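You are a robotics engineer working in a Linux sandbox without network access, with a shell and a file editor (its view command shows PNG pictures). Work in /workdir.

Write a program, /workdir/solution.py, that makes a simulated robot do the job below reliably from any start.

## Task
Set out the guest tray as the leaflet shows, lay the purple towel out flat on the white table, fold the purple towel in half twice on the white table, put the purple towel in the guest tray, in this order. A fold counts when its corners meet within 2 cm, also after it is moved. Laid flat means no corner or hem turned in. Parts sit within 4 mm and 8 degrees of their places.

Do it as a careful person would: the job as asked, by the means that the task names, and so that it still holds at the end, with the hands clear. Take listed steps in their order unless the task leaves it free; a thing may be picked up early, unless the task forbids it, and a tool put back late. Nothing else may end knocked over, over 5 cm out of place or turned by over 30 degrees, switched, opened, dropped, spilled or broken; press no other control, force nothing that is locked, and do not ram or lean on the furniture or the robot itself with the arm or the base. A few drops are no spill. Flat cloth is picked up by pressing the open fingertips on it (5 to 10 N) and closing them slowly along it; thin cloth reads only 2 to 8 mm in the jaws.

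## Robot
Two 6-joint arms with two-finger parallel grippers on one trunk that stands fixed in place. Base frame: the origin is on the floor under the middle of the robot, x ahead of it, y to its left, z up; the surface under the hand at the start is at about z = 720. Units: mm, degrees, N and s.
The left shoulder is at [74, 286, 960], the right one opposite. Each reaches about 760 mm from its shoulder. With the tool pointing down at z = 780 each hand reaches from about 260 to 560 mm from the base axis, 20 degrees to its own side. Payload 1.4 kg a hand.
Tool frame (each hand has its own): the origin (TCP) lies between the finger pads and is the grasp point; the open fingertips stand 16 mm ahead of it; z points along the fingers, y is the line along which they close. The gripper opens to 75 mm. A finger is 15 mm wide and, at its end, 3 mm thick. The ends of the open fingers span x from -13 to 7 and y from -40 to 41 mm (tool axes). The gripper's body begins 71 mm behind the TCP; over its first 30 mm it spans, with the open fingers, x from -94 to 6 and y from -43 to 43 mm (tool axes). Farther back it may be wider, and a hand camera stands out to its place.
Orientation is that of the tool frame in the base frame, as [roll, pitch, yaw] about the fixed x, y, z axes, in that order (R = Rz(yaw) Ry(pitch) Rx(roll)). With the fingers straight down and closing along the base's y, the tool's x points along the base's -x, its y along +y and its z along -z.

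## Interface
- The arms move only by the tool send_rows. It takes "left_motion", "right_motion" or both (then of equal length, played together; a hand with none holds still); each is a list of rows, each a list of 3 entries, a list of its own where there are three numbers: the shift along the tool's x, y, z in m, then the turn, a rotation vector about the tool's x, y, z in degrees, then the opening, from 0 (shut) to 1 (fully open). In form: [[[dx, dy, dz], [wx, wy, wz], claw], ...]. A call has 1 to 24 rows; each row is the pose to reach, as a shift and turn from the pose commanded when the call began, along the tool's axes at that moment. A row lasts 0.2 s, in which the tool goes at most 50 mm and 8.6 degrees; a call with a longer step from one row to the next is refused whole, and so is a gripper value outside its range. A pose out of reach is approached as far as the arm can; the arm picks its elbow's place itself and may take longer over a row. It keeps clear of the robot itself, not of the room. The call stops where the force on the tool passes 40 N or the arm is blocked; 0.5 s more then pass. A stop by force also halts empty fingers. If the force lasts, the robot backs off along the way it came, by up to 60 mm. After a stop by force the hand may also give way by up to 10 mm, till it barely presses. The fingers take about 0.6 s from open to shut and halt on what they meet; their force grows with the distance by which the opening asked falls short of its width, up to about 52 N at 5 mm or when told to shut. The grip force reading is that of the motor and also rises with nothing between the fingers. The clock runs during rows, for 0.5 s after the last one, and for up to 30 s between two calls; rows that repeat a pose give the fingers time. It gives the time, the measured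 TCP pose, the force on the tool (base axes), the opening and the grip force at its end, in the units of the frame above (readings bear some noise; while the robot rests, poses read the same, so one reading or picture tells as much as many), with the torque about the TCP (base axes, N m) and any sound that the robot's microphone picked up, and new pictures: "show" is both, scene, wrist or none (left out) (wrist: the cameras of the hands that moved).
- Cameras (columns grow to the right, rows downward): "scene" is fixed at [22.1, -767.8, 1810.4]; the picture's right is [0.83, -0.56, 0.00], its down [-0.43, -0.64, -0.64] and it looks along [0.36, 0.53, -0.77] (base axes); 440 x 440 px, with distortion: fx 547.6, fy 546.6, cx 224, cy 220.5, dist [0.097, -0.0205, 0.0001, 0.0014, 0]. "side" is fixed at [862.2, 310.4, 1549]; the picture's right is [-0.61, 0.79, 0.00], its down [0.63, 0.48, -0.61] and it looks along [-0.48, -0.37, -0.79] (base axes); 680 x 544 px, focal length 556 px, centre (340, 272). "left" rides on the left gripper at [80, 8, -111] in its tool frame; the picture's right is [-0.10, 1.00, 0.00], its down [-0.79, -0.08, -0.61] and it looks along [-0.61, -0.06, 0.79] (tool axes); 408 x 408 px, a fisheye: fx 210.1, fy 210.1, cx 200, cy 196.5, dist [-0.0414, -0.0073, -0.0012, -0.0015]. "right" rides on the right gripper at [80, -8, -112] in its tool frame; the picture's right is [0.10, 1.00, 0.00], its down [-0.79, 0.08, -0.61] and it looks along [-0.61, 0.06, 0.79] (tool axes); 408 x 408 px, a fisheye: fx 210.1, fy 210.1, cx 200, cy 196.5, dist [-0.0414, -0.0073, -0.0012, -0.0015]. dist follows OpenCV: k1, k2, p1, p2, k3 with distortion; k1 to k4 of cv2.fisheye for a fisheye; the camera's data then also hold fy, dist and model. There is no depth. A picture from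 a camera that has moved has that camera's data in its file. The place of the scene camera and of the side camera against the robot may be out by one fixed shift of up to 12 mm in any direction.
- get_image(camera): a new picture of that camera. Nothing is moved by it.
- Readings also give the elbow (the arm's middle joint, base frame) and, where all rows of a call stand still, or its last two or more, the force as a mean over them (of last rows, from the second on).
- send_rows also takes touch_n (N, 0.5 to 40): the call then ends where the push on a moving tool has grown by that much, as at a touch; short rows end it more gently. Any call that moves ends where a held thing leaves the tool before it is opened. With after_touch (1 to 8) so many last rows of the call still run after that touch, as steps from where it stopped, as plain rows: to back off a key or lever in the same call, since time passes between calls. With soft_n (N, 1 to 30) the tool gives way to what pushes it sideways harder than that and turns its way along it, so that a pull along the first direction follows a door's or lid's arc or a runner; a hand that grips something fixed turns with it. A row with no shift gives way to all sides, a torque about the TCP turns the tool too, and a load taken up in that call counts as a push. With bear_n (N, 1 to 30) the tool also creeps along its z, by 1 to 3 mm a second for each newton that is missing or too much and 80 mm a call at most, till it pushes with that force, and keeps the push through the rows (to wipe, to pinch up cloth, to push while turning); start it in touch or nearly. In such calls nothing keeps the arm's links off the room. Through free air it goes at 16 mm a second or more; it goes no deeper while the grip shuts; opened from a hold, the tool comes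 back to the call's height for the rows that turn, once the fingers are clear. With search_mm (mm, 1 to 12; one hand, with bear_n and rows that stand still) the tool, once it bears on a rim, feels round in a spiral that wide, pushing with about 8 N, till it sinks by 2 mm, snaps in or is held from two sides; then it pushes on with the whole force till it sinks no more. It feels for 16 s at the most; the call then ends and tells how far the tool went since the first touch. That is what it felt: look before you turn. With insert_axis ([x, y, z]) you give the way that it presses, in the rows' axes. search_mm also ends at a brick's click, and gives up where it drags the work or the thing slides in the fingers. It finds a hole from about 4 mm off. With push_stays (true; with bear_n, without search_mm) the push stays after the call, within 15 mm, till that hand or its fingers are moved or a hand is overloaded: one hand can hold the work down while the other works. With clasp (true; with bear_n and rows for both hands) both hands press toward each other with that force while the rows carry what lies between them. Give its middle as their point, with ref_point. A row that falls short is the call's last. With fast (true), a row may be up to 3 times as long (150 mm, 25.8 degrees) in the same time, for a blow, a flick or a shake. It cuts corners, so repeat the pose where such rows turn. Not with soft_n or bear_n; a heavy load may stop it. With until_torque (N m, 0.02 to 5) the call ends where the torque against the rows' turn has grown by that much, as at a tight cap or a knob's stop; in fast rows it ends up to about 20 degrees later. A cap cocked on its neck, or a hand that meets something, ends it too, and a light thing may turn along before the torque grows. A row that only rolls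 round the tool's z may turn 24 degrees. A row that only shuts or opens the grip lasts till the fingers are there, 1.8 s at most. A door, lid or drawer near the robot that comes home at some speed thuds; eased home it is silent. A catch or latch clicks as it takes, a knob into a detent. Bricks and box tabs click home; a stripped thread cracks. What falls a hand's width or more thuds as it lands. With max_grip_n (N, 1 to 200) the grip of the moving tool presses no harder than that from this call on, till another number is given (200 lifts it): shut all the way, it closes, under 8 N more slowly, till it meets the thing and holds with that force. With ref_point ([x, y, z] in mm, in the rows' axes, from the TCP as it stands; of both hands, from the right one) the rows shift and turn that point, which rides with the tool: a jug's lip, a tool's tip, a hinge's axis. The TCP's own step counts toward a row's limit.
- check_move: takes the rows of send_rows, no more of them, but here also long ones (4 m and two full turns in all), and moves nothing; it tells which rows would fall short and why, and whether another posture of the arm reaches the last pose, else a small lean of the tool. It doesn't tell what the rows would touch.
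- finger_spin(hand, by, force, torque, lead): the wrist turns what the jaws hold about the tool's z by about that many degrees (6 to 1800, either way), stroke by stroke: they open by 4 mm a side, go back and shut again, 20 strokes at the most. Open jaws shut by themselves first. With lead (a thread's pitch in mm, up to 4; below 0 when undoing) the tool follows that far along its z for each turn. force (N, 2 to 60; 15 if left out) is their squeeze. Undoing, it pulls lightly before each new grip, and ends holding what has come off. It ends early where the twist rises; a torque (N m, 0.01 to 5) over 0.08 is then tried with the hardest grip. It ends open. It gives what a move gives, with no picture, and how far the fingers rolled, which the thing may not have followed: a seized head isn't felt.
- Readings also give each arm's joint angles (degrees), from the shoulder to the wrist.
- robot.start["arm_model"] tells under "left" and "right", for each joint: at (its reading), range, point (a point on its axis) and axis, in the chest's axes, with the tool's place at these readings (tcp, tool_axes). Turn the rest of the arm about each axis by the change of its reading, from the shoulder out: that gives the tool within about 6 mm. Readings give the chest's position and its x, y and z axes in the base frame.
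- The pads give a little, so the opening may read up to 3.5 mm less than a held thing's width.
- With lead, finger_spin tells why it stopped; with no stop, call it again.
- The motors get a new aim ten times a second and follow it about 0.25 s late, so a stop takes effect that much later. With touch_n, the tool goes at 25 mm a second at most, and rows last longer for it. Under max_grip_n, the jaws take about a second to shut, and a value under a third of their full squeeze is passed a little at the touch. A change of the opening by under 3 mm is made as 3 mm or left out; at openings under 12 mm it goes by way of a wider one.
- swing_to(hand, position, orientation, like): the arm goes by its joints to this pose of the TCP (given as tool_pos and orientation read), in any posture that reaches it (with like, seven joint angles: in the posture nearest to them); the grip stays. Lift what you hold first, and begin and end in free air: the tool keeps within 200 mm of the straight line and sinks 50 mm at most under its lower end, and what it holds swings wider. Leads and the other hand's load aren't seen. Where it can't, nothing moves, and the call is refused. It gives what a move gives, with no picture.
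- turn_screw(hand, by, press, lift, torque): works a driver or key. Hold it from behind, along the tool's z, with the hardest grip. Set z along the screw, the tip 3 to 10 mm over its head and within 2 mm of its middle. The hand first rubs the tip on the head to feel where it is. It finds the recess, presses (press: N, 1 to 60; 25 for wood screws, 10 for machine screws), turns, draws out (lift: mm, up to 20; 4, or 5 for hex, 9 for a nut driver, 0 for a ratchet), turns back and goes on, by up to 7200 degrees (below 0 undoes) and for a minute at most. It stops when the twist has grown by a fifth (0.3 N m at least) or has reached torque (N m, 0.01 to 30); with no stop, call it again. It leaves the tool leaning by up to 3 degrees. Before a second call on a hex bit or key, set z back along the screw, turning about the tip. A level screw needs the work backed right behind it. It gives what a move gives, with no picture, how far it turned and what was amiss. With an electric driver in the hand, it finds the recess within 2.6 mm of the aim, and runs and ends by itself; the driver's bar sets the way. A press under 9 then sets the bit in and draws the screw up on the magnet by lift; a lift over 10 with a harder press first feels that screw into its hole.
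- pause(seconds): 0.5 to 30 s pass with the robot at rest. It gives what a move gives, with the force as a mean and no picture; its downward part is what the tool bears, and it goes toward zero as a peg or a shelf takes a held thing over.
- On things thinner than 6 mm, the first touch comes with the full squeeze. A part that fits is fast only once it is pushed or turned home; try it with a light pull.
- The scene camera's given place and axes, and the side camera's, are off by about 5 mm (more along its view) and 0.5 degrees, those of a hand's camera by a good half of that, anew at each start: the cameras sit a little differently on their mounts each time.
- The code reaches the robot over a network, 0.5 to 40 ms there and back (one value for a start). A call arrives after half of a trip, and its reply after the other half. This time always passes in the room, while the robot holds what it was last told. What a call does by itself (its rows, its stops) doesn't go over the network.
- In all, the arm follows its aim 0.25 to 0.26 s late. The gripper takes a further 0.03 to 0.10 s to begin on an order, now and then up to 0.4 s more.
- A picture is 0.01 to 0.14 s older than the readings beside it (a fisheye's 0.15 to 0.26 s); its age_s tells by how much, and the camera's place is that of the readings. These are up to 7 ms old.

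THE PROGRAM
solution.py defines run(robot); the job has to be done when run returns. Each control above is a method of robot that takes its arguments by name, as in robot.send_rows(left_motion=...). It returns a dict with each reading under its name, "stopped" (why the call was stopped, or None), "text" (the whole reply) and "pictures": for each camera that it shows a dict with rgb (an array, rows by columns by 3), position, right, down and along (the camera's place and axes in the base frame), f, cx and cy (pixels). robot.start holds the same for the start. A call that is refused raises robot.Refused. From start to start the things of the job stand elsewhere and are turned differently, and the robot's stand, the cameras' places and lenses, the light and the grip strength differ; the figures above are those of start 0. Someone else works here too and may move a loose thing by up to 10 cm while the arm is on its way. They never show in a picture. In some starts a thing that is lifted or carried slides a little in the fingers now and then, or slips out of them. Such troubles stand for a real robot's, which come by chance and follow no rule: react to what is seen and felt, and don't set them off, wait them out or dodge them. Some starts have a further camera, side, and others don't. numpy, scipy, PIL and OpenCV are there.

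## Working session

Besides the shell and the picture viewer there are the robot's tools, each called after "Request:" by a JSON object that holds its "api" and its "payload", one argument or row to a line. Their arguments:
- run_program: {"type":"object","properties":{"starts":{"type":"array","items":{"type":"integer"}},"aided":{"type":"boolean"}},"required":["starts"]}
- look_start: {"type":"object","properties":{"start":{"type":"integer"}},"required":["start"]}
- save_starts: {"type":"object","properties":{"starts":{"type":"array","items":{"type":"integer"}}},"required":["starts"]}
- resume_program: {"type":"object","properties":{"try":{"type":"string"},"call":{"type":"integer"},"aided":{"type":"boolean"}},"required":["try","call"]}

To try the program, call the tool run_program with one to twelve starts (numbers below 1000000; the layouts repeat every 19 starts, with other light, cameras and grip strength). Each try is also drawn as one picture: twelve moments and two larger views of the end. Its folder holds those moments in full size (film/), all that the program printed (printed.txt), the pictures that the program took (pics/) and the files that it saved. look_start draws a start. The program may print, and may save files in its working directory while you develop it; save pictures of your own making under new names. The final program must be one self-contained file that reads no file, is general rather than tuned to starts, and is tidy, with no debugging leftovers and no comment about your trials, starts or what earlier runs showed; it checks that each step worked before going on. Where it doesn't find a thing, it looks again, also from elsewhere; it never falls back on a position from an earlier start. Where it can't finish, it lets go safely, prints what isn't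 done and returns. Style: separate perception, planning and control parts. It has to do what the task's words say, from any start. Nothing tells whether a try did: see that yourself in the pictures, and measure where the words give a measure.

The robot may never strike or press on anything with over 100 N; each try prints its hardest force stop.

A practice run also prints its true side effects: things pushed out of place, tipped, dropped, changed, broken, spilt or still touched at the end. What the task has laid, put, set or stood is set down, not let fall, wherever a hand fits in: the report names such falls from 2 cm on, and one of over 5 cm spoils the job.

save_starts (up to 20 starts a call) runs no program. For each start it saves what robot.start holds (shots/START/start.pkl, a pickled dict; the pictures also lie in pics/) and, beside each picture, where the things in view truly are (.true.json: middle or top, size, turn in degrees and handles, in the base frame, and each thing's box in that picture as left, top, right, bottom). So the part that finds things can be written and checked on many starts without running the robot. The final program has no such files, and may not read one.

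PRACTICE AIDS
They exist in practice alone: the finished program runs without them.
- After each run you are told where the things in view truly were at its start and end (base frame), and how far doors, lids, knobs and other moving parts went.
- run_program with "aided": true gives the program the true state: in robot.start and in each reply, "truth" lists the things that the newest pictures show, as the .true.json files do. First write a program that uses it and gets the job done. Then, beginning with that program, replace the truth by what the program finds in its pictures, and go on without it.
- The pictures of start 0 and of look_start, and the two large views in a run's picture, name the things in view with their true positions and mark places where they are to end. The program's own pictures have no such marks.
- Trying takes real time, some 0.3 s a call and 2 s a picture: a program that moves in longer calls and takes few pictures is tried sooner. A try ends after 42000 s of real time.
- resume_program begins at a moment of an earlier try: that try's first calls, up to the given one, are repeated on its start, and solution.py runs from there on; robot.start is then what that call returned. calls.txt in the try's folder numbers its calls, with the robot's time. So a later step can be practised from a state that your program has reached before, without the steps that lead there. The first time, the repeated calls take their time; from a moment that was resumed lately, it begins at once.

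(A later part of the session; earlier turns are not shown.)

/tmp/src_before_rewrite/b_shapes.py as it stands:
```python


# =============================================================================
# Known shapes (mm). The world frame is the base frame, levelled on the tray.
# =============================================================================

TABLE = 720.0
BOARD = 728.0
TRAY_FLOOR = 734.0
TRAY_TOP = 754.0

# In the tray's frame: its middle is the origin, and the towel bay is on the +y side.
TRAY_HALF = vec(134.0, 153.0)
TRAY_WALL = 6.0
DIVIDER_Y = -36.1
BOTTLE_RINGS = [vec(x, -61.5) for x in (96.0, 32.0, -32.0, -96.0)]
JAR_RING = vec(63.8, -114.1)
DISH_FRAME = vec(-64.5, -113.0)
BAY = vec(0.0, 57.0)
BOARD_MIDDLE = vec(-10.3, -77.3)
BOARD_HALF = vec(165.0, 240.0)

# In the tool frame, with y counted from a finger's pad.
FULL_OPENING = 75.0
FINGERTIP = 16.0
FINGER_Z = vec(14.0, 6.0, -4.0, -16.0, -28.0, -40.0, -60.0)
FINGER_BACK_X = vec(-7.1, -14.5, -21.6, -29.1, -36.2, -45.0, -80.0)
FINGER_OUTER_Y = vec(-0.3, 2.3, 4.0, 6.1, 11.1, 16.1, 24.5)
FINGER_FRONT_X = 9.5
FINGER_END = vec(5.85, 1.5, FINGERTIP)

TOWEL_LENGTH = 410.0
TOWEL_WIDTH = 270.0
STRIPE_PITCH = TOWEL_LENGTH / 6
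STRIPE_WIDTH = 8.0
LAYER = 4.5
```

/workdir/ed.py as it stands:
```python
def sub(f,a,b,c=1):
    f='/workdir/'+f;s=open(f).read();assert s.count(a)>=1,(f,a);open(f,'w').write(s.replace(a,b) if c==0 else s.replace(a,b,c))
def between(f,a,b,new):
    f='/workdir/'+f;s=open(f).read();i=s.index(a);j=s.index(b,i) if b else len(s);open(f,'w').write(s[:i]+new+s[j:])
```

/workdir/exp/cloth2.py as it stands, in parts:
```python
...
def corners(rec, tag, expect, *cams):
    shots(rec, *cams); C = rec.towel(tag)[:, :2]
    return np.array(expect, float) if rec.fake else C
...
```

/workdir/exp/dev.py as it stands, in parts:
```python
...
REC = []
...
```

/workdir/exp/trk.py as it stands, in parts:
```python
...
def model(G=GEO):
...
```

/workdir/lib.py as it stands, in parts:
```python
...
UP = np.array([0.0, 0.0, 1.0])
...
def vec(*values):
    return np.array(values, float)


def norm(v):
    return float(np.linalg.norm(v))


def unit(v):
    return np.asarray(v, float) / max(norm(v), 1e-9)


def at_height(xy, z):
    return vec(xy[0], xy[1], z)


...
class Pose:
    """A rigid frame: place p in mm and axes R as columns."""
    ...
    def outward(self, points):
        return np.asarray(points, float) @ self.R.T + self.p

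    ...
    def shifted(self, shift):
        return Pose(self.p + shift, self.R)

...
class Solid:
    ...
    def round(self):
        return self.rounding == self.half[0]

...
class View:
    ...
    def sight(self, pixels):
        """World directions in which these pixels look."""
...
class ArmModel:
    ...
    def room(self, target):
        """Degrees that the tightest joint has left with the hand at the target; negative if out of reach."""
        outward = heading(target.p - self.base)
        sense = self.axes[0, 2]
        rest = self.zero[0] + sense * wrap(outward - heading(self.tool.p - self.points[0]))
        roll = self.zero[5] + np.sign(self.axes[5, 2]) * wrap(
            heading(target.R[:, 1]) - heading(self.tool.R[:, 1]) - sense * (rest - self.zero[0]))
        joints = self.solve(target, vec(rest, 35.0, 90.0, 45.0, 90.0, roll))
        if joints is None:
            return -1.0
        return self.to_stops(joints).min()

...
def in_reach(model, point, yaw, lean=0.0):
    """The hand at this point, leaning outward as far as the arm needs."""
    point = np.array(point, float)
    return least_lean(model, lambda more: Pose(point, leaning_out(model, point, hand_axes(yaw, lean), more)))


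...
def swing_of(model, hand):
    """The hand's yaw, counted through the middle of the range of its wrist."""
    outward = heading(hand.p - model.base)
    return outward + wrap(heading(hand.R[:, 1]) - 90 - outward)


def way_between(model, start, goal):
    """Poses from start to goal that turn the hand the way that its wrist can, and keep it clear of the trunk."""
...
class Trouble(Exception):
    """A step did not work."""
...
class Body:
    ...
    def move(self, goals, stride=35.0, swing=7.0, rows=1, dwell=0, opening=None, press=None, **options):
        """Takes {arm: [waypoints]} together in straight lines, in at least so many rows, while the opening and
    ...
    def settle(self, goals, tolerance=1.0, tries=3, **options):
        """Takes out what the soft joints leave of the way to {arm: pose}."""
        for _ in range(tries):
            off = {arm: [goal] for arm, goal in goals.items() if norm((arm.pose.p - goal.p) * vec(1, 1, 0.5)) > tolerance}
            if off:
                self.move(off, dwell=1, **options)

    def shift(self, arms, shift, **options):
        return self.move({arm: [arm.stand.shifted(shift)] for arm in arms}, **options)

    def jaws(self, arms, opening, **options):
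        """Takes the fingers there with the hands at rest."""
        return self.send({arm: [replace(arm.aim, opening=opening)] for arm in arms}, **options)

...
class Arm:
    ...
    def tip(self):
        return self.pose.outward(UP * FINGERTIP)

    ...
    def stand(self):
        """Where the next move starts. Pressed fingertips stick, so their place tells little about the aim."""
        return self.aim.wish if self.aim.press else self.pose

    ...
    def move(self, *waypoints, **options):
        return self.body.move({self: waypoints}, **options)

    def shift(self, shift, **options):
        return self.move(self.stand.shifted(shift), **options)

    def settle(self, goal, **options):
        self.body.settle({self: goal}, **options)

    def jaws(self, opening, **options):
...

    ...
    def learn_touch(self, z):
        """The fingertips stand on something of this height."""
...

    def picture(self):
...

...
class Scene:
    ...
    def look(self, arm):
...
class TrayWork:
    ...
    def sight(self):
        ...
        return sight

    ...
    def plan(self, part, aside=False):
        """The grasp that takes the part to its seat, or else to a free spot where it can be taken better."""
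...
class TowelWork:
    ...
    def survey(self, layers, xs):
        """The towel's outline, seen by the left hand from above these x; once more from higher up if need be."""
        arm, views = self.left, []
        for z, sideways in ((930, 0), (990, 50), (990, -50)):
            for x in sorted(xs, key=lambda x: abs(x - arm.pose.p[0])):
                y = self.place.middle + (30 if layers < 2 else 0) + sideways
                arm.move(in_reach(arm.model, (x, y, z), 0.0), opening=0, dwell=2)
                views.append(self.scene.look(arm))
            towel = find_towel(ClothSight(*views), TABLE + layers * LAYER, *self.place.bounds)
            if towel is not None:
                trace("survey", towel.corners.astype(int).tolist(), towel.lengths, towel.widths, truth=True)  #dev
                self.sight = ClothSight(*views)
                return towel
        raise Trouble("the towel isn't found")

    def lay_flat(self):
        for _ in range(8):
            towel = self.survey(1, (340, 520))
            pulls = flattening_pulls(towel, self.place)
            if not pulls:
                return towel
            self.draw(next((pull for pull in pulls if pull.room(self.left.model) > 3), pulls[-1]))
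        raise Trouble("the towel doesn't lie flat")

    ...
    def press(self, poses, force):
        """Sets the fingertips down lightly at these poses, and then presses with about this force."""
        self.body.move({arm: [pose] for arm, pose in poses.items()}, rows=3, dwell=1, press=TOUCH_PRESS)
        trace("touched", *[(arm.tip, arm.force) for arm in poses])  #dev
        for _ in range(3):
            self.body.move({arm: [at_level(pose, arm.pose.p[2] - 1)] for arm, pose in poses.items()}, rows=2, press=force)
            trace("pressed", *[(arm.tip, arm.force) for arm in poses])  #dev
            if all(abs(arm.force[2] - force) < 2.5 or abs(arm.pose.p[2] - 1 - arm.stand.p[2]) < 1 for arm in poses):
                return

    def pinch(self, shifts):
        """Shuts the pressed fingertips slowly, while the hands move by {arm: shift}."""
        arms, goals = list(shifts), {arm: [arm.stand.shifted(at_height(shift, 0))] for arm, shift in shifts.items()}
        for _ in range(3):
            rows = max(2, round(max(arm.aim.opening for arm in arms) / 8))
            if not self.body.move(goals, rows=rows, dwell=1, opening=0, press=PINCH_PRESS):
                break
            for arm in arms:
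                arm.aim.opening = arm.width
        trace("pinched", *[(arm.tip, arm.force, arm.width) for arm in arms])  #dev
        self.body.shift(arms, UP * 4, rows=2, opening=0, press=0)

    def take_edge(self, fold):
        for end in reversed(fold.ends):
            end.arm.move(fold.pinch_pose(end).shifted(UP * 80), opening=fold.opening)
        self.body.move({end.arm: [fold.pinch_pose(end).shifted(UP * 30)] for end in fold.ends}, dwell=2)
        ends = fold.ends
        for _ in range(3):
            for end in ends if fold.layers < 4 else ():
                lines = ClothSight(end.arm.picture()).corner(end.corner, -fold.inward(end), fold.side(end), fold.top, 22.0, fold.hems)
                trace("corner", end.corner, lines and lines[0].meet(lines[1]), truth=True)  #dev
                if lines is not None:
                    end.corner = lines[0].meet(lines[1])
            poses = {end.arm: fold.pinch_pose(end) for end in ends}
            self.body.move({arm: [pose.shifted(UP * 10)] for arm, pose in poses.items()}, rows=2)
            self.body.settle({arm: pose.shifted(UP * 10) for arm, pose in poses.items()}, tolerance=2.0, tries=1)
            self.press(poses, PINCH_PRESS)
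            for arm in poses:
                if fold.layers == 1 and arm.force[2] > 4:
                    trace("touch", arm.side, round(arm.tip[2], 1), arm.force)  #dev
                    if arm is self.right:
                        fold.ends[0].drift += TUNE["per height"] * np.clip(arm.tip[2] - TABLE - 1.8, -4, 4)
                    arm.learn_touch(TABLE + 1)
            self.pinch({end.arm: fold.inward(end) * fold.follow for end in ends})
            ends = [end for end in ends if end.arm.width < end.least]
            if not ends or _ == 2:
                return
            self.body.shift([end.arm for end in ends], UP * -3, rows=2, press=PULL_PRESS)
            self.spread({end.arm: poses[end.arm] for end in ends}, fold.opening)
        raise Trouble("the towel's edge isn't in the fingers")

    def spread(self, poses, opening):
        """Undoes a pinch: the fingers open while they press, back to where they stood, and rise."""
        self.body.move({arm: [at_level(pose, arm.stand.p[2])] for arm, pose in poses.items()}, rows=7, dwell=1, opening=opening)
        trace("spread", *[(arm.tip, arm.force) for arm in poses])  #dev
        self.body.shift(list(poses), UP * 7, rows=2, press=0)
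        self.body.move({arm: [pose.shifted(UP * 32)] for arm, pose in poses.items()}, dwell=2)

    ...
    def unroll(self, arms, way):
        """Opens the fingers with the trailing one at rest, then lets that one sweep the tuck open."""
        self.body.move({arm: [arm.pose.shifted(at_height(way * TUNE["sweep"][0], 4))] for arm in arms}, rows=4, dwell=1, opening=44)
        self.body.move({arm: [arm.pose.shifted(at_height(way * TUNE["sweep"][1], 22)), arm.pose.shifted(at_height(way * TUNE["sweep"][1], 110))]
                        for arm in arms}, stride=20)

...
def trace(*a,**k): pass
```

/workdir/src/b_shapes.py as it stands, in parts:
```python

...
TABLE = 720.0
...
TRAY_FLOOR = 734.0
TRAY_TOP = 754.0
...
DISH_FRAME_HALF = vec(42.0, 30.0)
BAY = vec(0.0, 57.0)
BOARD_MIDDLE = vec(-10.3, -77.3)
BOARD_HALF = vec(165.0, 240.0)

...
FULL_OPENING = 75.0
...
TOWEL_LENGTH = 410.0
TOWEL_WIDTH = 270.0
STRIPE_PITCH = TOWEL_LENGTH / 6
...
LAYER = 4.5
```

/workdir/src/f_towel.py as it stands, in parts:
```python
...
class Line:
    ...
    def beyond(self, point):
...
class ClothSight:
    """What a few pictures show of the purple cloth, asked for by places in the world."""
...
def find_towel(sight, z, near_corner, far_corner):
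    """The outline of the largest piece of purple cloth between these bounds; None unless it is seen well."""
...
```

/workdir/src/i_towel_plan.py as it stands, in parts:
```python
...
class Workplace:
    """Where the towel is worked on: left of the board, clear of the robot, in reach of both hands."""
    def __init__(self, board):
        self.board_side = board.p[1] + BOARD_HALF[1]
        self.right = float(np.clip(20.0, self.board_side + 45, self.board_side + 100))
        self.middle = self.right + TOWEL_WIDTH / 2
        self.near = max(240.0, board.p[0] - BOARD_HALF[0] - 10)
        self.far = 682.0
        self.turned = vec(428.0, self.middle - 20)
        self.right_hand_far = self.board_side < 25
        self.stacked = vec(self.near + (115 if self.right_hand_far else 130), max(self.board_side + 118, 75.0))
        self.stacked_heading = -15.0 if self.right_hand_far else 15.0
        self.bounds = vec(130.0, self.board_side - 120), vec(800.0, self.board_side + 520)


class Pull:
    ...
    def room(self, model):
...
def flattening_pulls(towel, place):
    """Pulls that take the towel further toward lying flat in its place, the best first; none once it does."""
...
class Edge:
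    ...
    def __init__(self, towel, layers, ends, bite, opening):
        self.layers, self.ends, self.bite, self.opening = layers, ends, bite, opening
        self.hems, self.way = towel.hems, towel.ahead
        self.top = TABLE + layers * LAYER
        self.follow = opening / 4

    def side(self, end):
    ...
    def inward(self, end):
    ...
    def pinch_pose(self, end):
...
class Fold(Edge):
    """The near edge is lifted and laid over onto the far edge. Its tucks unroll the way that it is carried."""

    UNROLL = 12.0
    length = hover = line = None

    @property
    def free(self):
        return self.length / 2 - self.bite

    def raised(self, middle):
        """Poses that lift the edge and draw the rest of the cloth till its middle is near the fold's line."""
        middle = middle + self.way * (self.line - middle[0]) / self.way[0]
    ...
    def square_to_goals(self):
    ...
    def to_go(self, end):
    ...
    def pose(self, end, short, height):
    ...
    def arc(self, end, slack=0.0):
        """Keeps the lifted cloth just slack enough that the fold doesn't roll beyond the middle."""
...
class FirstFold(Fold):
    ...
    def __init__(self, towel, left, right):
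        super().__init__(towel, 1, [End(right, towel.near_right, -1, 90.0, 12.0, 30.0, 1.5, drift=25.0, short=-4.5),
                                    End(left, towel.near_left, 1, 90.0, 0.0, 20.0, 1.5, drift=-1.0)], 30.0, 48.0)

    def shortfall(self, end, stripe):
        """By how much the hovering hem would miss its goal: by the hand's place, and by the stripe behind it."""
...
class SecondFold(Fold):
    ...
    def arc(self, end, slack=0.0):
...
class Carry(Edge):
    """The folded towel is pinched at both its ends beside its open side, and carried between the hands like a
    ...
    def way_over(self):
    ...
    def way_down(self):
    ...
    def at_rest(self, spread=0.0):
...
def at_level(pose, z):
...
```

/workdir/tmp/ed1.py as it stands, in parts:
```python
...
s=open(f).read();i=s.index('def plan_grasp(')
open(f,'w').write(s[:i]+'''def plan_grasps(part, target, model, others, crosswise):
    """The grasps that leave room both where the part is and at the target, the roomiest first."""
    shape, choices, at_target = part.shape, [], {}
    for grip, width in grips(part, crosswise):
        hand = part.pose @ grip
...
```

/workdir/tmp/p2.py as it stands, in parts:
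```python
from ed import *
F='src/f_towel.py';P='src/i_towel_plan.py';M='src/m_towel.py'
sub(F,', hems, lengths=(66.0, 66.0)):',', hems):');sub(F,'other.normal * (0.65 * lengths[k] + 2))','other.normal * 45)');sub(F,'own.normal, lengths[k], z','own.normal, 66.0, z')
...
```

```bash
cd /workdir && cat > src/m_towel.py <<'EOF'


# =============================================================================
# The job: the towel
# =============================================================================

PINCH_PRESS = 8.0
PULL_PRESS = 5.0
TOUCH_PRESS = 2.0


class TowelWork:
    """The left hand looks at the towel and draws it over the table; both hands fold and carry it.

    `towel` is its outline as it was last seen.
    """

    def __init__(self, body, scene):
        self.body, self.scene = body, scene
        self.left, self.right = body.left, body.right
        self.place = Workplace(scene.board)
        self.towel = None

    # The steps

    def lay_flat(self):
        self.park_right()
        for _ in range(8):
            self.survey(1)
            pulls = flattening_pulls(self.towel, self.place)
            if not pulls:
                return
            self.draw(next((pull for pull in pulls if pull.room(self.left.model) > 3), pulls[-1]), 1)
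        raise Trouble("the towel doesn't lie flat")

    def fold_twice(self):
        self.fold(FirstFold, TOWEL_LENGTH / 2, TOWEL_WIDTH)
        self.stage("FOLD1")  #dev
        self.turn(next_turn, 2)
        self.stage("TURNED")  #dev
        self.fold(SecondFold, TOWEL_WIDTH / 2, TOWEL_LENGTH / 2)

    def put_in_tray(self):
        self.turn(next_stack_turn, 4)
        self.stage("STACKED")  #dev
        carry = self.take_edge(lambda: Carry(self.towel, self.place, self.bay, self.left, self.right))
        self.note("held")  #dev
        self.go(carry.way_over(), stride=22, swing=6, dwell=2)
        self.note("over")  #dev
        self.go(carry.way_down(), stride=14, swing=5, dwell=1)
        self.note("down")  #dev
        self.press(carry.at_rest(), PULL_PRESS)
        self.spread(carry.at_rest(carry.follow), carry.opening)
        self.rise(carry.arms, 110)
        self.part_hands()
        self.check_bay()

    def let_go(self):
        """Lowers what the fingers still have, opens them, and takes the hands up."""
        arms = [self.left, self.right]
        holding = [arm for arm in arms if arm.aim.opening == 0 and arm.width > 1.5]
        if holding:
            self.body.shift(holding, UP * (TRAY_TOP - min(arm.tip[2] for arm in holding)), touch_n=8.0)
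            self.body.jaws(holding, 50)
        self.body.move({arm: [at_level(arm.pose, max(arm.pose.p[2], 880))] for arm in arms}, stride=20, press=0)

    # Looking

    @property
    def bay(self):
        return self.scene.tray @ Pose(at_height(BAY, TRAY_FLOOR))

    def survey(self, layers):
        """The left hand looks at the towel from above; once more from higher up if need be."""
        arm, views = self.left, []
        for z, sideways in ((930, 0), (990, 50), (990, -50)):
            for x in sorted(self.place.viewpoints[layers], key=lambda x: abs(x - arm.pose.p[0])):
                y = self.place.middle + (30 if layers < 2 else 0) + sideways
                self.go({arm: [in_reach(arm.model, (x, y, z), 0.0)]}, opening=0, dwell=2)
                views.append(self.scene.look(arm))
            self.towel = find_towel(ClothSight(*views), TABLE + layers * LAYER, *self.place.bounds)
            if self.towel is not None:
                trace("survey", self.towel.corners.astype(int).tolist(), self.towel.lengths, self.towel.widths, truth=True)  #dev
                return
        raise Trouble("the towel isn't found")

    def find_corners(self, edge, ends):
        """Each hand looks closely at the corner that it is to pinch; tells whether any was seen."""
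        seen = False
        for end in ends:
            corner = ClothSight(end.arm.picture()).corner(end.corner, -edge.inward(end), edge.side(end), edge.top, 22.0, edge.hems)
            trace("corner", end.corner, corner, truth=True)  #dev
            if corner is not None:
                end.corner, seen = corner, True
        return seen

    def find_goals(self, fold, reach):
        """Each hand looks at the corner that its own is to meet; gives what they saw."""
        sights = {}
        for end in fold.ends:
            sights[end] = ClothSight(end.arm.picture())
            corner = sights[end].corner(end.goal, fold.way, fold.side(end), fold.top, reach, fold.hems)
            trace("goal", end.goal, corner, truth=end is fold.ends[-1])  #dev
            if corner is not None:
                end.goal = corner
        fold.square_to_goals()
        return sights

    def check_bay(self):
        arm, bay = self.right, self.bay
        self.go({arm: [in_reach(arm.model, bay.outward((30, -20, 190)), 20.0)]}, opening=0, dwell=2)
        towel = find_towel(ClothSight(self.scene.look(arm)), TRAY_FLOOR + 4 * LAYER, bay.p[:2] - 190, bay.p[:2] + 190)
        towel and trace("bay", towel.corners - bay.p[:2], towel.lengths, towel.widths)  #dev
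        if towel is None or (np.abs(towel.corners - bay.p[:2]) > BAY_HALF + 15).any():
            raise Trouble("the towel isn't seen to lie in its bay")

    # Moving

    def go(self, goals, **options):
        ended = self.body.move(goals, **options)
        if ended and not ("out of reach" in ended and all(norm(arm.pose.p - own[-1].p) < 12 for arm, own in goals.items())):
            raise Trouble(f"a move ended early ({ended})")

    def rise(self, arms, height, **options):
        self.go({arm: [arm.stand.shifted(UP * height)] for arm in arms}, **options)

    def park_right(self):
        arm = self.right
        back = arm.pose.p + at_height(unit((arm.model.base - arm.pose.p)[:2]) * 30, 0)
        up = in_reach(arm.model, at_height(back, max(back[2], 890)), swing_of(arm.model, arm.pose))
        self.go({arm: [up] + way_between(arm.model, up, in_reach(arm.model, (330, self.place.board_side - 190, 920), 50.0))})

    def part_hands(self):
        left, right = self.left, self.right
        self.go({left: [in_reach(left.model, left.pose.p + vec(0, 140, 30), -90.0, 25.0)],
                 right: [in_reach(right.model, right.pose.p + vec(0, -50, 30), 90.0, 15.0)]})
        self.go({left: [in_reach(left.model, (330, self.place.board_side + 240, 930), 0.0)]})

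    def press(self, poses, force):
        """Sets the fingertips down lightly at these poses, and then presses with about this force."""
        self.go({arm: [pose] for arm, pose in poses.items()}, rows=3, dwell=1, press=TOUCH_PRESS)
        trace("touched", *[(arm.tip, arm.force) for arm in poses])  #dev
        for _ in range(3):
            self.go({arm: [at_level(pose, arm.pose.p[2] - 1)] for arm, pose in poses.items()}, rows=2, press=force)
            trace("pressed", *[(arm.tip, arm.force) for arm in poses])  #dev
            if all(abs(arm.force[2] - force) < 2.5 or abs(arm.pose.p[2] - 1 - arm.stand.p[2]) < 1 for arm in poses):
                return

    # Drawing the towel over the table

    def draw(self, pull, layers):
        arm = self.left
        touch = pull.poses(arm.model, TABLE + 2 * layers)[0]
        self.go({arm: [touch.shifted(UP * 70), touch.shifted(UP * 14)]}, opening=FULL_OPENING)
        self.press({arm: touch}, PULL_PRESS)
        z = TABLE + 2 * layers + arm.stand.p[2] - touch.p[2]
        ended = arm.move(*pull.poses(arm.model, z)[1:], stride=20, swing=4, dwell=1)
        trace("drawn", *[(s[0], round(s[1])) for s in (pull.stations[0], pull.stations[-1])], arm.tip, arm.force, "z", round(z))  #dev
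        self.rise([arm], 12 if ended else 6, rows=2, press=0)
        self.rise([arm], 50)

    def turn(self, next_pull, layers):
        for _ in range(7):
            pull = next_pull(self.towel, self.place)
            if pull is None:
                return
            self.draw(pull, layers)
            self.survey(layers)
        raise Trouble("the towel doesn't come round")

    # Pinching

    def take_edge(self, plan):
        """Pinches the edge that plan() gives, wherever the towel is by then, and gives that edge."""
        edge = self.come_to(plan())
        if edge.layers < 4 and not self.find_corners(edge, edge.ends):
            self.rise(edge.arms, 60)
            self.park_right()
            self.survey(edge.layers)
            edge = self.come_to(plan())
            self.find_corners(edge, edge.ends)
        ends = edge.ends
        for _ in range(5):
            poses = {end.arm: edge.pinch_pose(end) for end in ends}
            self.go({arm: [pose.shifted(UP * 10)] for arm, pose in poses.items()}, rows=2)
            self.body.settle({arm: pose.shifted(UP * 10) for arm, pose in poses.items()}, tolerance=2.0, tries=1)
            self.press(poses, PINCH_PRESS)
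            if edge.layers == 1:
                self.feel_table(ends)
            self.pinch({end.arm: edge.inward(end) * edge.follow for end in ends})
            ends = [end for end in ends if end.arm.width < end.least]
            if not ends:
                return edge
            self.rise([end.arm for end in ends], -3, rows=2, press=PULL_PRESS)
            self.spread({end.arm: poses[end.arm] for end in ends}, edge.opening)
            if edge.layers < 4:
                self.find_corners(edge, ends)
            for end in ends:
                end.tilt = min(end.tilt + 3, 19.0)
        raise Trouble("the towel's edge isn't in the fingers")

    def come_to(self, edge):
        for end in reversed(edge.ends):
            self.go({end.arm: [edge.pinch_pose(end).shifted(UP * 80)]}, opening=edge.opening)
        self.go({end.arm: [edge.pinch_pose(end).shifted(UP * 30)] for end in edge.ends}, dwell=2)
        return edge

    def feel_table(self, ends):
        """Corrects the arms' models by where they met the table. The right camera looks at its corner aslant,
        so an error of height has also shifted that corner sideways."""
        for end in ends:
            if end.arm.force[2] > 4:
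                trace("touch", end.arm.side, round(end.arm.tip[2], 1), end.arm.force)  #dev
                if end.arm is self.right:
                    end.drift += 1.5 * np.clip(end.arm.tip[2] - TABLE - 1.8, -4, 4)
                end.arm.learn_touch(TABLE + 1)

    def pinch(self, shifts):
        """Shuts the pressed fingertips slowly, while the hands move by {arm: shift}."""
        arms, goals = list(shifts), {arm: [arm.stand.shifted(at_height(shift, 0))] for arm, shift in shifts.items()}
        for _ in range(3):
            rows = max(2, round(max(arm.aim.opening for arm in arms) / 8))
            if not self.body.move(goals, rows=rows, dwell=1, opening=0, press=PINCH_PRESS):
                break
            for arm in arms:
                arm.aim.opening = arm.width
        trace("pinched", *[(arm.tip, arm.force, arm.width) for arm in arms])  #dev
        self.body.shift(arms, UP * 4, rows=2, opening=0, press=0)

    def spread(self, poses, opening):
        """Undoes a pinch: the fingers open while they press, back to where they stood, and rise."""
        self.go({arm: [at_level(pose, arm.stand.p[2])] for arm, pose in poses.items()}, rows=7, dwell=1, opening=opening)
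        trace("spread", *[(arm.tip, arm.force) for arm in poses])  #dev
        self.rise(list(poses), 7, rows=2, press=0)
        self.go({arm: [pose.shifted(UP * 32)] for arm, pose in poses.items()}, dwell=2)

    # Folding

    def fold(self, kind, length, width):
        """Makes a fold of this kind, after which the towel has to be about so long and wide."""
        fold = self.take_edge(lambda: kind(self.towel, self.left, self.right))
        self.go(fold.raised(self.towel.middle), stride=24, swing=6, dwell=2)
        self.find_goals(fold, 45.0)
        self.go({end.arm: fold.arc(end) for end in fold.ends}, stride=22, swing=6, dwell=2)
        sights = self.find_goals(fold, 26.0)
        if kind is FirstFold:
            self.line_up_stripes(fold, sights)
        lows = {end.arm: fold.pose(end, end.short, 14.0) for end in fold.ends}
        self.go({arm: [pose] for arm, pose in lows.items()}, rows=3, dwell=2)
        self.body.settle(lows, tolerance=2.0, tries=1)
        trace("low", *[(arm.pose.p - pose.p) for arm, pose in lows.items()])  #dev
        self.unroll(fold)
        self.park_right()
        self.survey(2 * fold.layers)
        if np.abs(np.r_[self.towel.lengths - length, self.towel.widths - width]).max() > 45:
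            raise Trouble("the towel isn't folded in half")

    def line_up_stripes(self, fold, sights):
        """Draws the hovering hem on till the stripes of its layer are nearly over those of the lower one."""
        for tries_left in (2, 1, 0):
            missing = {end: fold.shortfall(end, self.stripe_distance(fold, end, sights[end])) for end in fold.ends}
            trace("short", *[(round(missing[end], 1), round(fold.to_go(end))) for end in fold.ends])  #dev
            short = {end: fold.to_go(end) - np.clip(missing[end], -8, 20) for end in fold.ends}
            if max(missing.values()) < 8 or not tries_left:
                break
            self.go({end.arm: [fold.pose(end, short[end] + max(3.0, -missing[end]), fold.hover)] for end in fold.ends}, rows=2, dwell=1)
            sights = self.find_goals(fold, 14.0)
        for end in fold.ends:
            end.short += short[end]

    def stripe_distance(self, fold, end, sight):
        """From the goal to the upper layer's second stripe behind its hem; the fold's loop tells which one that is."""
        inside = end.goal - fold.side(end) * 45
        loop = sight.edge(inside - fold.way * fold.length / 2, -fold.way, 60.0, fold.top + 3, 30.0)
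        expected = 2 * STRIPE_PITCH + (1.6 * (4 - loop.beyond(inside) - fold.length / 2) if loop else 15)
        stripe = sight.stripe(inside - fold.way * expected, fold.way, 60.0, fold.top + 6, 24.0)
        return stripe and stripe.beyond(inside)

    def unroll(self, fold):
        """Opens the fingers with the trailing one at rest, then lets that one sweep the tuck open."""
        self.go({arm: [arm.pose.shifted(at_height(fold.way * 22, 4))] for arm in fold.arms}, rows=4, dwell=1, opening=44)
        self.go({arm: [arm.pose.shifted(at_height(fold.way * 15, up)) for up in (22, 110)] for arm in fold.arms}, stride=20)
    def note(self, tag):  #dev
        L, R = self.left, self.right; L.picture(); trace(tag, R.tip, R.width, L.tip, L.width, L.force, R.force, truth=True)  #dev
    def stage(self, tag):  #dev
        REC[0].towel(tag)  #dev
EOF
cat > tmp/p3.py <<'EOF'
from ed import *
P='src/i_towel_plan.py'
sub(P,"short=-4.5),","short=-16.5),");sub(P,"1.5, drift=-1.0)], 30.0","1.5, drift=-1.0, short=-12.0)], 30.0")
sub(P,"    UNROLL = 12.0\n","")
sub(P,"        self.hems, self.way = towel.hems, towel.ahead\n","        self.arms, self.hems, self.way = [end.arm for end in ends], towel.hems, towel.ahead\n")
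sub(P,"        self.bounds = vec","        self.viewpoints = {1: (340, 520), 2: (350, 480), 4: (405,)}\n        self.bounds = vec")
sub('src/b_shapes.py',"BAY = vec(0.0, 57.0)\n","BAY = vec(0.0, 57.0)\nBAY_HALF = vec(128.0, 90.0)\n")
EOF
python tmp/p3.py; cat dry.py | head -80; cat build.py
```

```text
"""kinematic dry run: python dry.py start [start...]"""
import sys,os,json,glob,pickle,runpy
from lib import *
from t96 import dists
class Refused(Exception): pass
class Fake:
    Refused=Refused;fake=True
    def __init__(s,k):
        s.start=pickle.load(open(f'/workdir/shots/{k%19}/start.pkl','rb'));T={}
        for f in glob.glob(f'/workdir/shots/{k%19}/pics/*.true.json'):
            for t in json.load(open(f))['things']: T[t['name']]=t
        s.start['truth']=list(T.values());s.start['stopped']=None;s.r={k:v for k,v in s.start.items() if k!='truth'};s.m={h:ArmModel(s.start,h) for h in('left','right')}
    def send_rows(s,**kw):
        r=dict(s.r);n=0;Q={h:[s.m[h].joints_of(r,h)] for h in s.m}
        for h in s.m:
            rows=kw.get(h+'_motion')
            if not rows: continue
            n=len(rows);assert n<=24
            p0=read_pose(r,h);last=Pose();q=s.m[h].joints_of(r,h)
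            for d,w,g in rows:
                P=Pose(np.array(d)*1000,turn(w));st=last.step_to(P);assert norm(st[:3])<50 and norm(st[3:])<8.6,st;last=P
                qq=q;q=s.m[h].solve(p0@P,q,s.m[h].chain);assert q is not None,(h,qq,(p0@P).p,d);lim=s.m[h].limits
                Q[h].append(q)
                if (q<lim[:,0]+2).any() or (q>lim[:,1]-2).any(): s.limit(h,q,(p0@P).p)
            P=p0@P;r[h+'_tool_pos']=P.p;r[h+'_orientation']=Rotation.from_matrix(P.R).as_euler('xyz',degrees=True);r[h+'_joint angles']=np.insert(q,2,0);r[h+'_gripper_width']=max(g*75,15.)
        d=min(dists(s.m,Q['left'][min(k,len(Q['left'])-1)],Q['right'][min(k,len(Q['right'])-1)])[0]+(k,) for k in range(0,n+1,2))
        if d[0]<128 and d[1:3]!=('body','body') and os.environ.get('NEAR'): print('   NEAR',round(r['clock']),d,np.round(r['left_tool_pos']),np.round(r['right_tool_pos']))
        r['clock']+=n*.2+.5;s.r=r;return r
    def limit(s,h,q,p):
        if s.r['clock']!=getattr(s,'lc',-1) and getattr(s,'nl',0)<3: print('   LIMIT',round(s.r['clock']),h,q.round(),p.round());s.nl=getattr(s,'nl',0)+1
        s.lc=s.r['clock']
    def check_move(s,**kw): return {'text':''}
    def pause(s,seconds): return s.r
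    def get_image(s,camera): return {'pictures':{camera:s.start['pictures'][camera]}}
for k in map(int,sys.argv[1:]):
    d=f'/workdir/tmp/dry_start{k}';os.makedirs(d,exist_ok=True);os.chdir(d);print('=====',k)
    runpy.run_path('/workdir/solution.py')['run'](Fake(k))
import glob,sys
def source(final=False):
    text=''.join(open(f).read() for f in sorted(glob.glob('/workdir/src/*.py')))
    return ''.join(l for l in text.splitlines(True) if not(final and l.rstrip().endswith('#dev')))
if __name__=='__main__':
    open('/workdir/lib.py','w').write(source()+'\ndef trace(*a,**k): pass\n')
    if len(sys.argv)>1: open('/workdir/solution.py','w').write(source(True) if sys.argv[1]=='final' else source()+'\n\n'+open('/workdir/exp/dev.py').read()+'\n\n'+open(sys.argv[1]).read())
```

```bash
cd /workdir && cat src/e_parts.py src/b_shapes_parts.py; cat exp/e26.py
```

```text
# =============================================================================
# Perception: the parts
# =============================================================================

STANDING = vec(12.0, 12.0, 0.05, 0.05, 0.05, 12.0)
RESTING = vec(8.0, 8.0, 4.0, 8.0, 8.0, 12.0)
IN_FINGERS = vec(4.0, 0.4, 3.0, 0.5, 3.0, 0.5)


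def standing_solids(tray, parts):
    """(pose, solid) of the tray's walls and of those parts whose place is known."""
    x, y = TRAY_HALF - TRAY_WALL / 2
    walls = [((0, at), (TRAY_HALF[0], TRAY_WALL / 2)) for at in (-y, DIVIDER_Y, y)]
    walls += [((at, 0), (TRAY_WALL / 2, TRAY_HALF[1])) for at in (-x, x)]
    return ([(tray @ on_floor(middle, z=BOARD), Solid(half, 0.0, TRAY_TOP - BOARD)) for middle, half in walls]
            + [(part.pose, part.shape) for part in parts if part.pose is not None])


def tilt_of(pose):
    return math.degrees(math.acos(np.clip(pose.R[2, 2], -1, 1)))


def silhouette(shape, eye, spacing, sunk=0.0):
    """Points on the outlines of a shape's pieces as they are seen from `eye`, their directions, and their paints.

    What is lower than `sunk` is hidden by the rim of a seat.
    """
    along = unit(UP * shape.height / 2 - eye)
    right = unit(np.cross(along, [0.3, 0.9, 0.1]))
    axes = np.array([right, np.cross(along, right), along]).T

    def flat(points):
        local = (points - eye) @ axes
        return local[:, :2] / np.maximum(local[:, 2:], 5.0)

    outline, in_front = [], []
    for paint, contours in sorted(shape.pieces, key=lambda piece: abs(np.mean(piece[1], axis=0)[0] - eye[2])):
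        corners = np.vstack([shape.contour(max(z, sunk), inset) for z, inset in contours])
        corners = corners[cv2.convexHull(flat(corners).astype(np.float32), returnPoints=False)[:, 0]]
        sides = np.roll(corners, -1, axis=0) - corners
        hull = flat(corners)
        hull_sides = np.roll(hull, -1, axis=0) - hull
        lengths = np.linalg.norm(hull_sides, axis=1) + 1e-12
        marks = np.arange(0.0, lengths.sum(), spacing)
        index = np.searchsorted(np.cumsum(lengths), marks, side="right")
        points = corners[index] + sides[index] * (1 - (np.cumsum(lengths)[index] - marks) / lengths[index])[:, None]
        shown = np.ones(len(points), bool)
        for normals, offsets in in_front if paint != "glass" else ():
            shown &= (flat(points) @ normals.T - offsets).max(axis=1) > spacing / 2
        normals = np.c_[hull_sides[:, 1], -hull_sides[:, 0]] / lengths[:, None]
        if paint != "glass":
            in_front.append((normals, np.sum(normals * hull, axis=1)))
        outline += [(point, unit(side), paint) for point, side in zip(points[shown], sides[index][shown])]
    return [np.array(column) for column in zip(*outline)]


@dataclass
class Sighting:
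    """A part's pose in a picture, with the number of outline points that bear it out and of those in sight."""

    pose: Pose
    agreeing: int
    in_sight: int
    usual_share: float

    @property
    def merit(self):
        return self.agreeing - self.usual_share * self.in_sight

    @property
    def sure(self):
        return self.agreeing > 22 and self.merit > 0


def fit_part(sights, part, pose, spread, reaches, frame=None):
    """The pose near the given one that the pictures show; `spread` is how far it may be off, in that frame."""
    frame = frame or Pose(pose.outward(UP * part.shape.height / 2))
    local = frame.inverse() @ pose

    def pose_at(values):
        return frame @ Pose().nudged(values) @ local

    def edges_at(values):
        traces, normals, in_sight, rates = zip(*[sight.edges(part, pose_at, values) for sight in sights])
        cuts = np.cumsum([len(own) for own in normals])[:-1]
        return (lambda v: np.vstack([pixels_at(v) for pixels_at in traces]), np.vstack(normals), np.concatenate(in_sight),
                lambda spots: np.vstack([rate(own) for rate, own in zip(rates, np.split(spots, cuts))]))

    fit = fit_edges(edges_at, spread, reaches)
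    return Sighting(pose_at(fit.values), fit.agreeing, fit.in_sight, {JAR: 0.27, BOTTLE: 0.38}.get(part.shape, 0.5))


class PartSight:
    """Finds parts in one picture, by laying their outlines on the edges of their paints."""

    def __init__(self, view, scene, parts):
        self.view, self.scene, self.parts = view, scene, parts
        self.pale = ((view.saturation < np.interp(view.value, (70, 130), (0.09, 0.17))) & (view.value > 62)).astype(np.float32)
        whiteness = view.rgb.min(axis=2)
        milkiness = 0.4 * cv2.GaussianBlur(whiteness, (0, 0), 0.8) - 250 * view.saturation
        anything = np.ones_like(self.pale)
        self.paints = {"white": (whiteness, self.pale, 1 - self.pale), "pads": (milkiness, self.pale, anything),
                       "glass": (milkiness, (view.saturation > 0.07).astype(np.float32), anything)}

    def paint(self, paint, part):
        """How much of a paint each pixel has, which pixels are of it, and which may be next to it."""
        name = part.name if paint == "colour" else paint
        if name not in self.paints:
            mask = self.view.coloured(part.hue, *part.hue_range)
            self.paints[name] = self.view.rgb @ np.cos(np.radians(part.hue - vec(0, 120, 240))).astype(np.float32), mask, 1 - mask
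        return self.paints[name]

    def blocked(self, points, part):
        """Which of these points lie behind another part or a wall of the tray."""
        ways = self.view.camera.p - points
        rays = points[:, None] + ways[:, None] / np.linalg.norm(ways, axis=1)[:, None, None] * np.arange(3.0, 130, 7)[:, None]
        solids = standing_solids(self.scene.tray, [other for other in self.parts if other is not part])
        return np.any([solid.distance(pose.inward(rays)).min(axis=1) < 1.0 for pose, solid in solids], axis=0)

    def edges(self, part, pose_at, values):
        """The part's outline at pose_at(values), as fit_edges wants it."""
        view, now = self.view, pose_at(values)
        off_seat = self.scene.tray.inward(now.p) - part.seat
        sunk = part.depth - max(off_seat[2], 0) - 1 if norm(off_seat[:2]) < 8 and part.base is None else 0.0
        points, ways, painted = silhouette(part.shape, now.inward(view.camera.p), 2.0 / view.focal[0], sunk)
        pixels = view.project(now.outward(points))
        normals = outward_normals(pixels, view.project(now.outward(points + 0.3 * ways)))
        in_sight = view.shows(pixels) & view.shows(pixels + 2 * normals) & ~self.blocked(now.outward(points), part)

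        def rate(spots):
            rating = np.zeros(spots.shape[:2])
            for paint in set(painted):
                amount, mask, beside = self.paint(paint, part)
                own = painted == paint
                at, out = spots[own], normals[own, None]
                inside, outside = sample(amount, at - 2.2 * out), sample(amount, at + 2.2 * out)
                apart = (sample(beside, at + 2.2 * out) > 0.5) | (outside < 0.72 * inside)
                step = sample(amount, at - 0.9 * out) - sample(amount, at + 0.9 * out)
                rating[own] = (step - 5) * (sample(mask, at - 2.2 * out) > 0.5) * apart
            return rating

        return lambda v: view.project(pose_at(v).outward(points)), normals, in_sight, rate

    def fit(self, part, pose, spread, reaches, frame=None):
        return fit_part([self], part, pose, spread, reaches, frame)

    def candidates(self, part, z, count):
        """Places at this height where the picture shows a spot of the part's paint and size."""
        view, cell = self.view, 3.0
        flat = np.stack(np.meshgrid(np.arange(-240.0, 215, cell), np.arange(-350.0, 260, cell), indexing="ij"), axis=-1)
        grid = self.scene.board.outward(np.dstack([flat, np.full(flat.shape[:2], z)]))
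        pixels = view.project(grid)
        evidence = sample(self.pale if part.hue is None else self.paint("colour", part)[1], pixels) * view.shows(pixels)
        if part.hue is None:
            evidence *= np.all(np.abs(self.scene.board.inward(view.on_plane(pixels, BOARD))[..., :2]) < BOARD_HALF - 4, axis=-1)
        elif part.shape is LID:
            evidence *= np.any(np.abs(self.scene.tray.inward(view.on_plane(pixels, TRAY_TOP - 8))[..., :2]) > TRAY_HALF + 8, axis=-1)
        blur = min(part.shape.half) / cell * 0.55
        spots = cv2.GaussianBlur(evidence, (0, 0), blur) - 0.5 * cv2.GaussianBlur(evidence, (0, 0), 2.5 * blur)
        peaks = np.argwhere((spots == ndimage.maximum_filter(spots, 9)) & (spots > 0.12))
        return [grid[i, j] for i, j in sorted(peaks, key=lambda peak: -spots[tuple(peak)])[:count]]

    def floor_at(self, place):
        in_tray = np.all(np.abs(self.scene.tray.inward(place)[:2]) < TRAY_HALF)
        return TRAY_FLOOR if in_tray else BOARD if np.all(np.abs(self.scene.board.inward(place)[:2]) < BOARD_HALF) else TABLE

    def standing(self, part):
        """Sightings of a part that stands upright anywhere, the best first."""
        shape = part.shape
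        yaws = (0.0,) if shape.round else np.arange(0.0, 180.0, 22.5)
        sightings = [self.fit(part, on_floor(place, yaw, self.floor_at(place)), STANDING, (10, 7, 5, 3, 2))
                     for place in self.candidates(part, BOARD + 0.7 * shape.height, 4) for yaw in yaws]
        return sorted(sightings, key=lambda sighting: -sighting.merit)

    def toppled(self, part):
        """Sightings of a part that lies or leans anywhere, the best first."""
        shape = part.shape
        tilts = (0.0, 15.0) if shape.height < 50 else (30.0, 60.0, 88.0)
        sightings = []
        for place in self.candidates(part, TRAY_TOP, 2):
            for axes in [turn([0, 0, yaw]) @ turn([0, tilt, 0]) for tilt in tilts for yaw in range(0, 360, 30)]:
                middle = place + unit(self.view.camera.p - place) * 25 * max(axes[2, 2] - 0.3, 0) * (shape.height > 50)
                sightings.append(self.fit(part, Pose(middle - axes[:, 2] * 0.65 * shape.height, axes), 2 * RESTING, (12, 8, 5)))
        sightings = sorted(sightings, key=lambda sighting: -sighting.merit)[:8]
        sightings = [self.fit(part, sighting.pose, 2 * RESTING, (7, 5, 3, 2, 2)) for sighting in sightings]
        return sorted(sightings, key=lambda sighting: -sighting.merit)

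    def freedom(self, pose):
        on_level = tilt_of(pose) < 1 and abs(pose.p[2] - self.floor_at(pose.p)) < 1
        return STANDING if on_level else RESTING

    def near(self, part, pose):
        """The part at this pose, or near there."""
        return self.fit(part, pose, self.freedom(pose), (8, 5, 3, 2, 2))

    def vacant(self, part, pose):
        """Whether no other part is known to be there."""
        middle = pose.outward(UP * part.shape.height / 2)
        return all(other.shape.distance(other.pose.inward(middle)) > 6 for other in others_of(part, self.parts) if other.pose)

    def as_before(self, part):
        return [] if part.pose is None else [self.near(part, part.pose)]

    def in_fingers(self, part, held):
        """The part as the fingers have it, given how they had it before; it may have slid."""
        hand = self.view.hand
        slides = [vec(0, 0, 0), UP * -7, UP * -14, UP * -22]
        sightings = [self.fit(part, (hand @ held).shifted(slide), IN_FINGERS, (7, 5, 3, 2, 2), hand) for slide in slides]
        return max(sightings, key=lambda sighting: sighting.merit * (1.1 if sighting is sightings[0] else 1))


def locate(part, sights, least_if_moved):
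    """The pose of a part that several pictures together bear out best; None if they bear out none."""
    most, best = 12.0, None
    for search in (PartSight.as_before, PartSight.standing, PartSight.toppled):
        for found in [found for sight in sights for found in search(sight, part)[:2] if found.sure and sight.vacant(part, found.pose)]:
            seen = fit_part(sights, part, found.pose, sights[0].freedom(found.pose), (5, 3, 2, 2))
            if seen.merit > most:
                most, best = seen.merit, seen.pose
        trace("  locate", part.name, search.__name__, round(most), best and best.p)  #dev
        if best is not None and (most > 24 or part.shape is not BOTTLE):
            break
        most = max(most, least_if_moved)
    return best
@dataclass(frozen=True)
class Solid:
    """A box with rounded upright edges, or a cylinder, in a frame in the middle of its foot."""

    half: tuple
    rounding: float
    height: float

    @property
    def round(self):
        return self.rounding == self.half[0]

    def contour(self, z, inset=0.0, step=10.0):
        """Points all round at this height, so far inside the outer face."""
        angles = np.radians(np.arange(step / 2, 360.0, step))
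        ways = np.c_[np.cos(angles), np.sin(angles)]
        flat = ways * max(self.rounding - inset, 0) + np.sign(ways) * (np.array(self.half) - max(self.rounding, inset))
        return np.c_[flat, np.full(len(flat), z)]

    def distance(self, points):
        """How far these points are outside of it."""
        flat = np.abs(points[..., :2]) - (np.array(self.half) - self.rounding)
        aside = np.linalg.norm(np.maximum(flat, 0), axis=-1) + np.minimum(flat.max(axis=-1), 0) - self.rounding
        beyond = np.abs(points[..., 2] - self.height / 2) - self.height / 2
        return np.hypot(np.maximum(aside, 0), np.maximum(beyond, 0)) + np.minimum(np.maximum(aside, beyond), 0)


@dataclass(frozen=True)
class Shape(Solid):
    """A kind of part: its convex pieces as (paint, (height, inset) of their contours), and how it is held."""

    pieces: tuple
    grip: tuple
    grip_width: float
    openings: tuple


BOTTLE = Shape((15.5, 15.5), 15.5, 85.0,
               (("colour", ((0, 0.5), (2, 0), (18.5, 0))), ("white", ((18.5, 0), (49, 0))),
                ("colour", ((49, 0), (59, 0), (66, 1.3), (70, 5))), ("white", ((70, 5), (85, 5)))),
               (0.0, 0.0, 46.0), 31.0, (60.0, 46.0, 38.0))
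DISH = Shape((39.7, 27.5), 9.0, 16.0, (("white", ((15.9, 0.5), (16, 0.5))), ("white", ((0, 2.7), (2, 1.7), (15.9, 0.5)))),
             (37.5, 0.0, 22.0), 4.0, (26.0, 16.0))
SOAP = Shape((31.2, 18.6), 6.7, 23.0, (("colour", ((0, 4.5), (1.3, 1.3), (4.5, 0), (18.5, 0), (21.7, 1.3), (23, 4.5))),),
             (0.0, 0.0, 30.5), 62.0, (75.0, 69.0))
JAR = Shape((24.2, 24.2), 24.2, 56.5, (("pads", ((3, 5.2), (43, 5.2))), ("glass", ((0, 0), (56.5, 0)))),
            (0.0, 0.0, 43.0), 48.0, (72.0, 62.0))
LID = Shape((24.5, 24.5), 24.5, 18.0, (("colour", ((6, 0), (17, 0), (18, 1))),), (0.0, 0.0, 21.0), 49.0, (72.0, 62.0))


@dataclass(eq=False)
class Part:
    """A part with its seat in the tray's frame, and its pose where it was last seen.

    `depth` is how far it sinks below the rim of its seat, `hue_range` how far its colour may be from `hue`,
    and its least saturation. `base` is the part that it is set on, if any.
    """

    name: str
    shape: Shape
    seat: np.ndarray
    depth: float
    hue: float = None
    hue_range: tuple = None
    base: "Part" = None
    pose: Pose = None


def others_of(part, parts):
    """All but this part, the one that it is set on, and the one that is set on it."""
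    return [other for other in parts if part not in (other, other.base) and other is not part.base]


def leaflet_parts():
    """The parts in the order in which the leaflet has them set out."""
    rings = [at_height(ring, TRAY_FLOOR) for ring in BOTTLE_RINGS]
    dish = Part("soap dish", DISH, at_height(DISH_FRAME, TRAY_FLOOR), 5.0)
    jar = Part("jar", JAR, at_height(JAR_RING, TRAY_FLOOR), 12.0)
    return [Part("shampoo bottle", BOTTLE, rings[0], 14.0, 106, (20, 0.28)),
            Part("conditioner bottle", BOTTLE, rings[1], 14.0, 218, (24, 0.28)),
            Part("body wash bottle", BOTTLE, rings[2], 14.0, 20, (8, 0.42)),
            Part("lotion bottle", BOTTLE, rings[3], 14.0, 343, (22, 0.2)),
            dish, Part("soap", SOAP, dish.seat + UP * 5, 11.0, 52, (8, 0.35), dish),
            jar, Part("lid", LID, jar.seat + UP * 49.5, 6.5, 35, (8, 0.22), jar)]


MOST_TROUBLES=8
def fake_parts(rec,w,scene):
    def true(p):
        t=rec.truth[NAMES[p.name]];return on_floor(t['centre'],t['yaw']+90,t['foot_top_z'][0])
    for p in w.parts: p.pose=true(p)
    globals()['locate']=lambda p,*s:p.pose
    globals()['fit_part']=lambda s,p,pose,*a:Sighting(pose,100,100,.5)
    w.on_seat=lambda *a:True
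    R=w.arm;jaws=R.jaws;take=w.take
    def t(p,g):
        def j(o,**k): jaws(g.width);R.width=g.width
        R.jaws=j;take(p,g);R.jaws=jaws
    w.take=t
def drops(rec,w,which):
    """lets these parts fall once, somewhere on their way"""
    rng=np.random.default_rng(START);travel=w.travel;todo=[w.parts[k] for k in which]
    def t(goal,opening=None):
        if w.load in todo:
            todo.remove(w.load);rows=in_steps([w.arm.pose],[[p] for p in w.way_to(goal)],30,7);n=rng.integers(1,len(rows)+1)
            way=[r[0] for r in rows[:n]];w.go(*way[:-3]) if len(way)>3 else None
            w.arm.aim.opening=min(w.arm.width+20,75);w.arm.move(*way[-3:],dwell=2);name,w.load=w.load.name,None;w.arm.picture()
            raise Trouble(f'DROPPED {name} at {n}/{len(rows)}')
        travel(goal,opening)
    w.travel=t;survey=w.survey
    def s(v):
        try: survey(v)
        finally:
            for p in w.loose:
                q=rec.truth[NAMES[p.name]]
                if q['tilt']>2 or p.pose is None or norm(p.pose.outward(UP*p.shape.height/2)-q['centre'])>5: rec.mark('FOUND',p.name,q['centre'],'tilt',q['tilt'],p.pose and (p.pose.outward(UP*p.shape.height/2)-q['centre'],round(tilt_of(p.pose))))
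    w.survey=s
def experiment(robot):
    rec,body,scene,L,R=begin(robot,('right',))
    w=TrayWork(body,scene)
    if rec.fake: fake_parts(rec,w,scene)
    else: keep_tags(rec,scene);drops(rec,w,[START%4,(START+2)%4,4+(START//2)%4])
    w.set_out();rec.mark('DONE')
```

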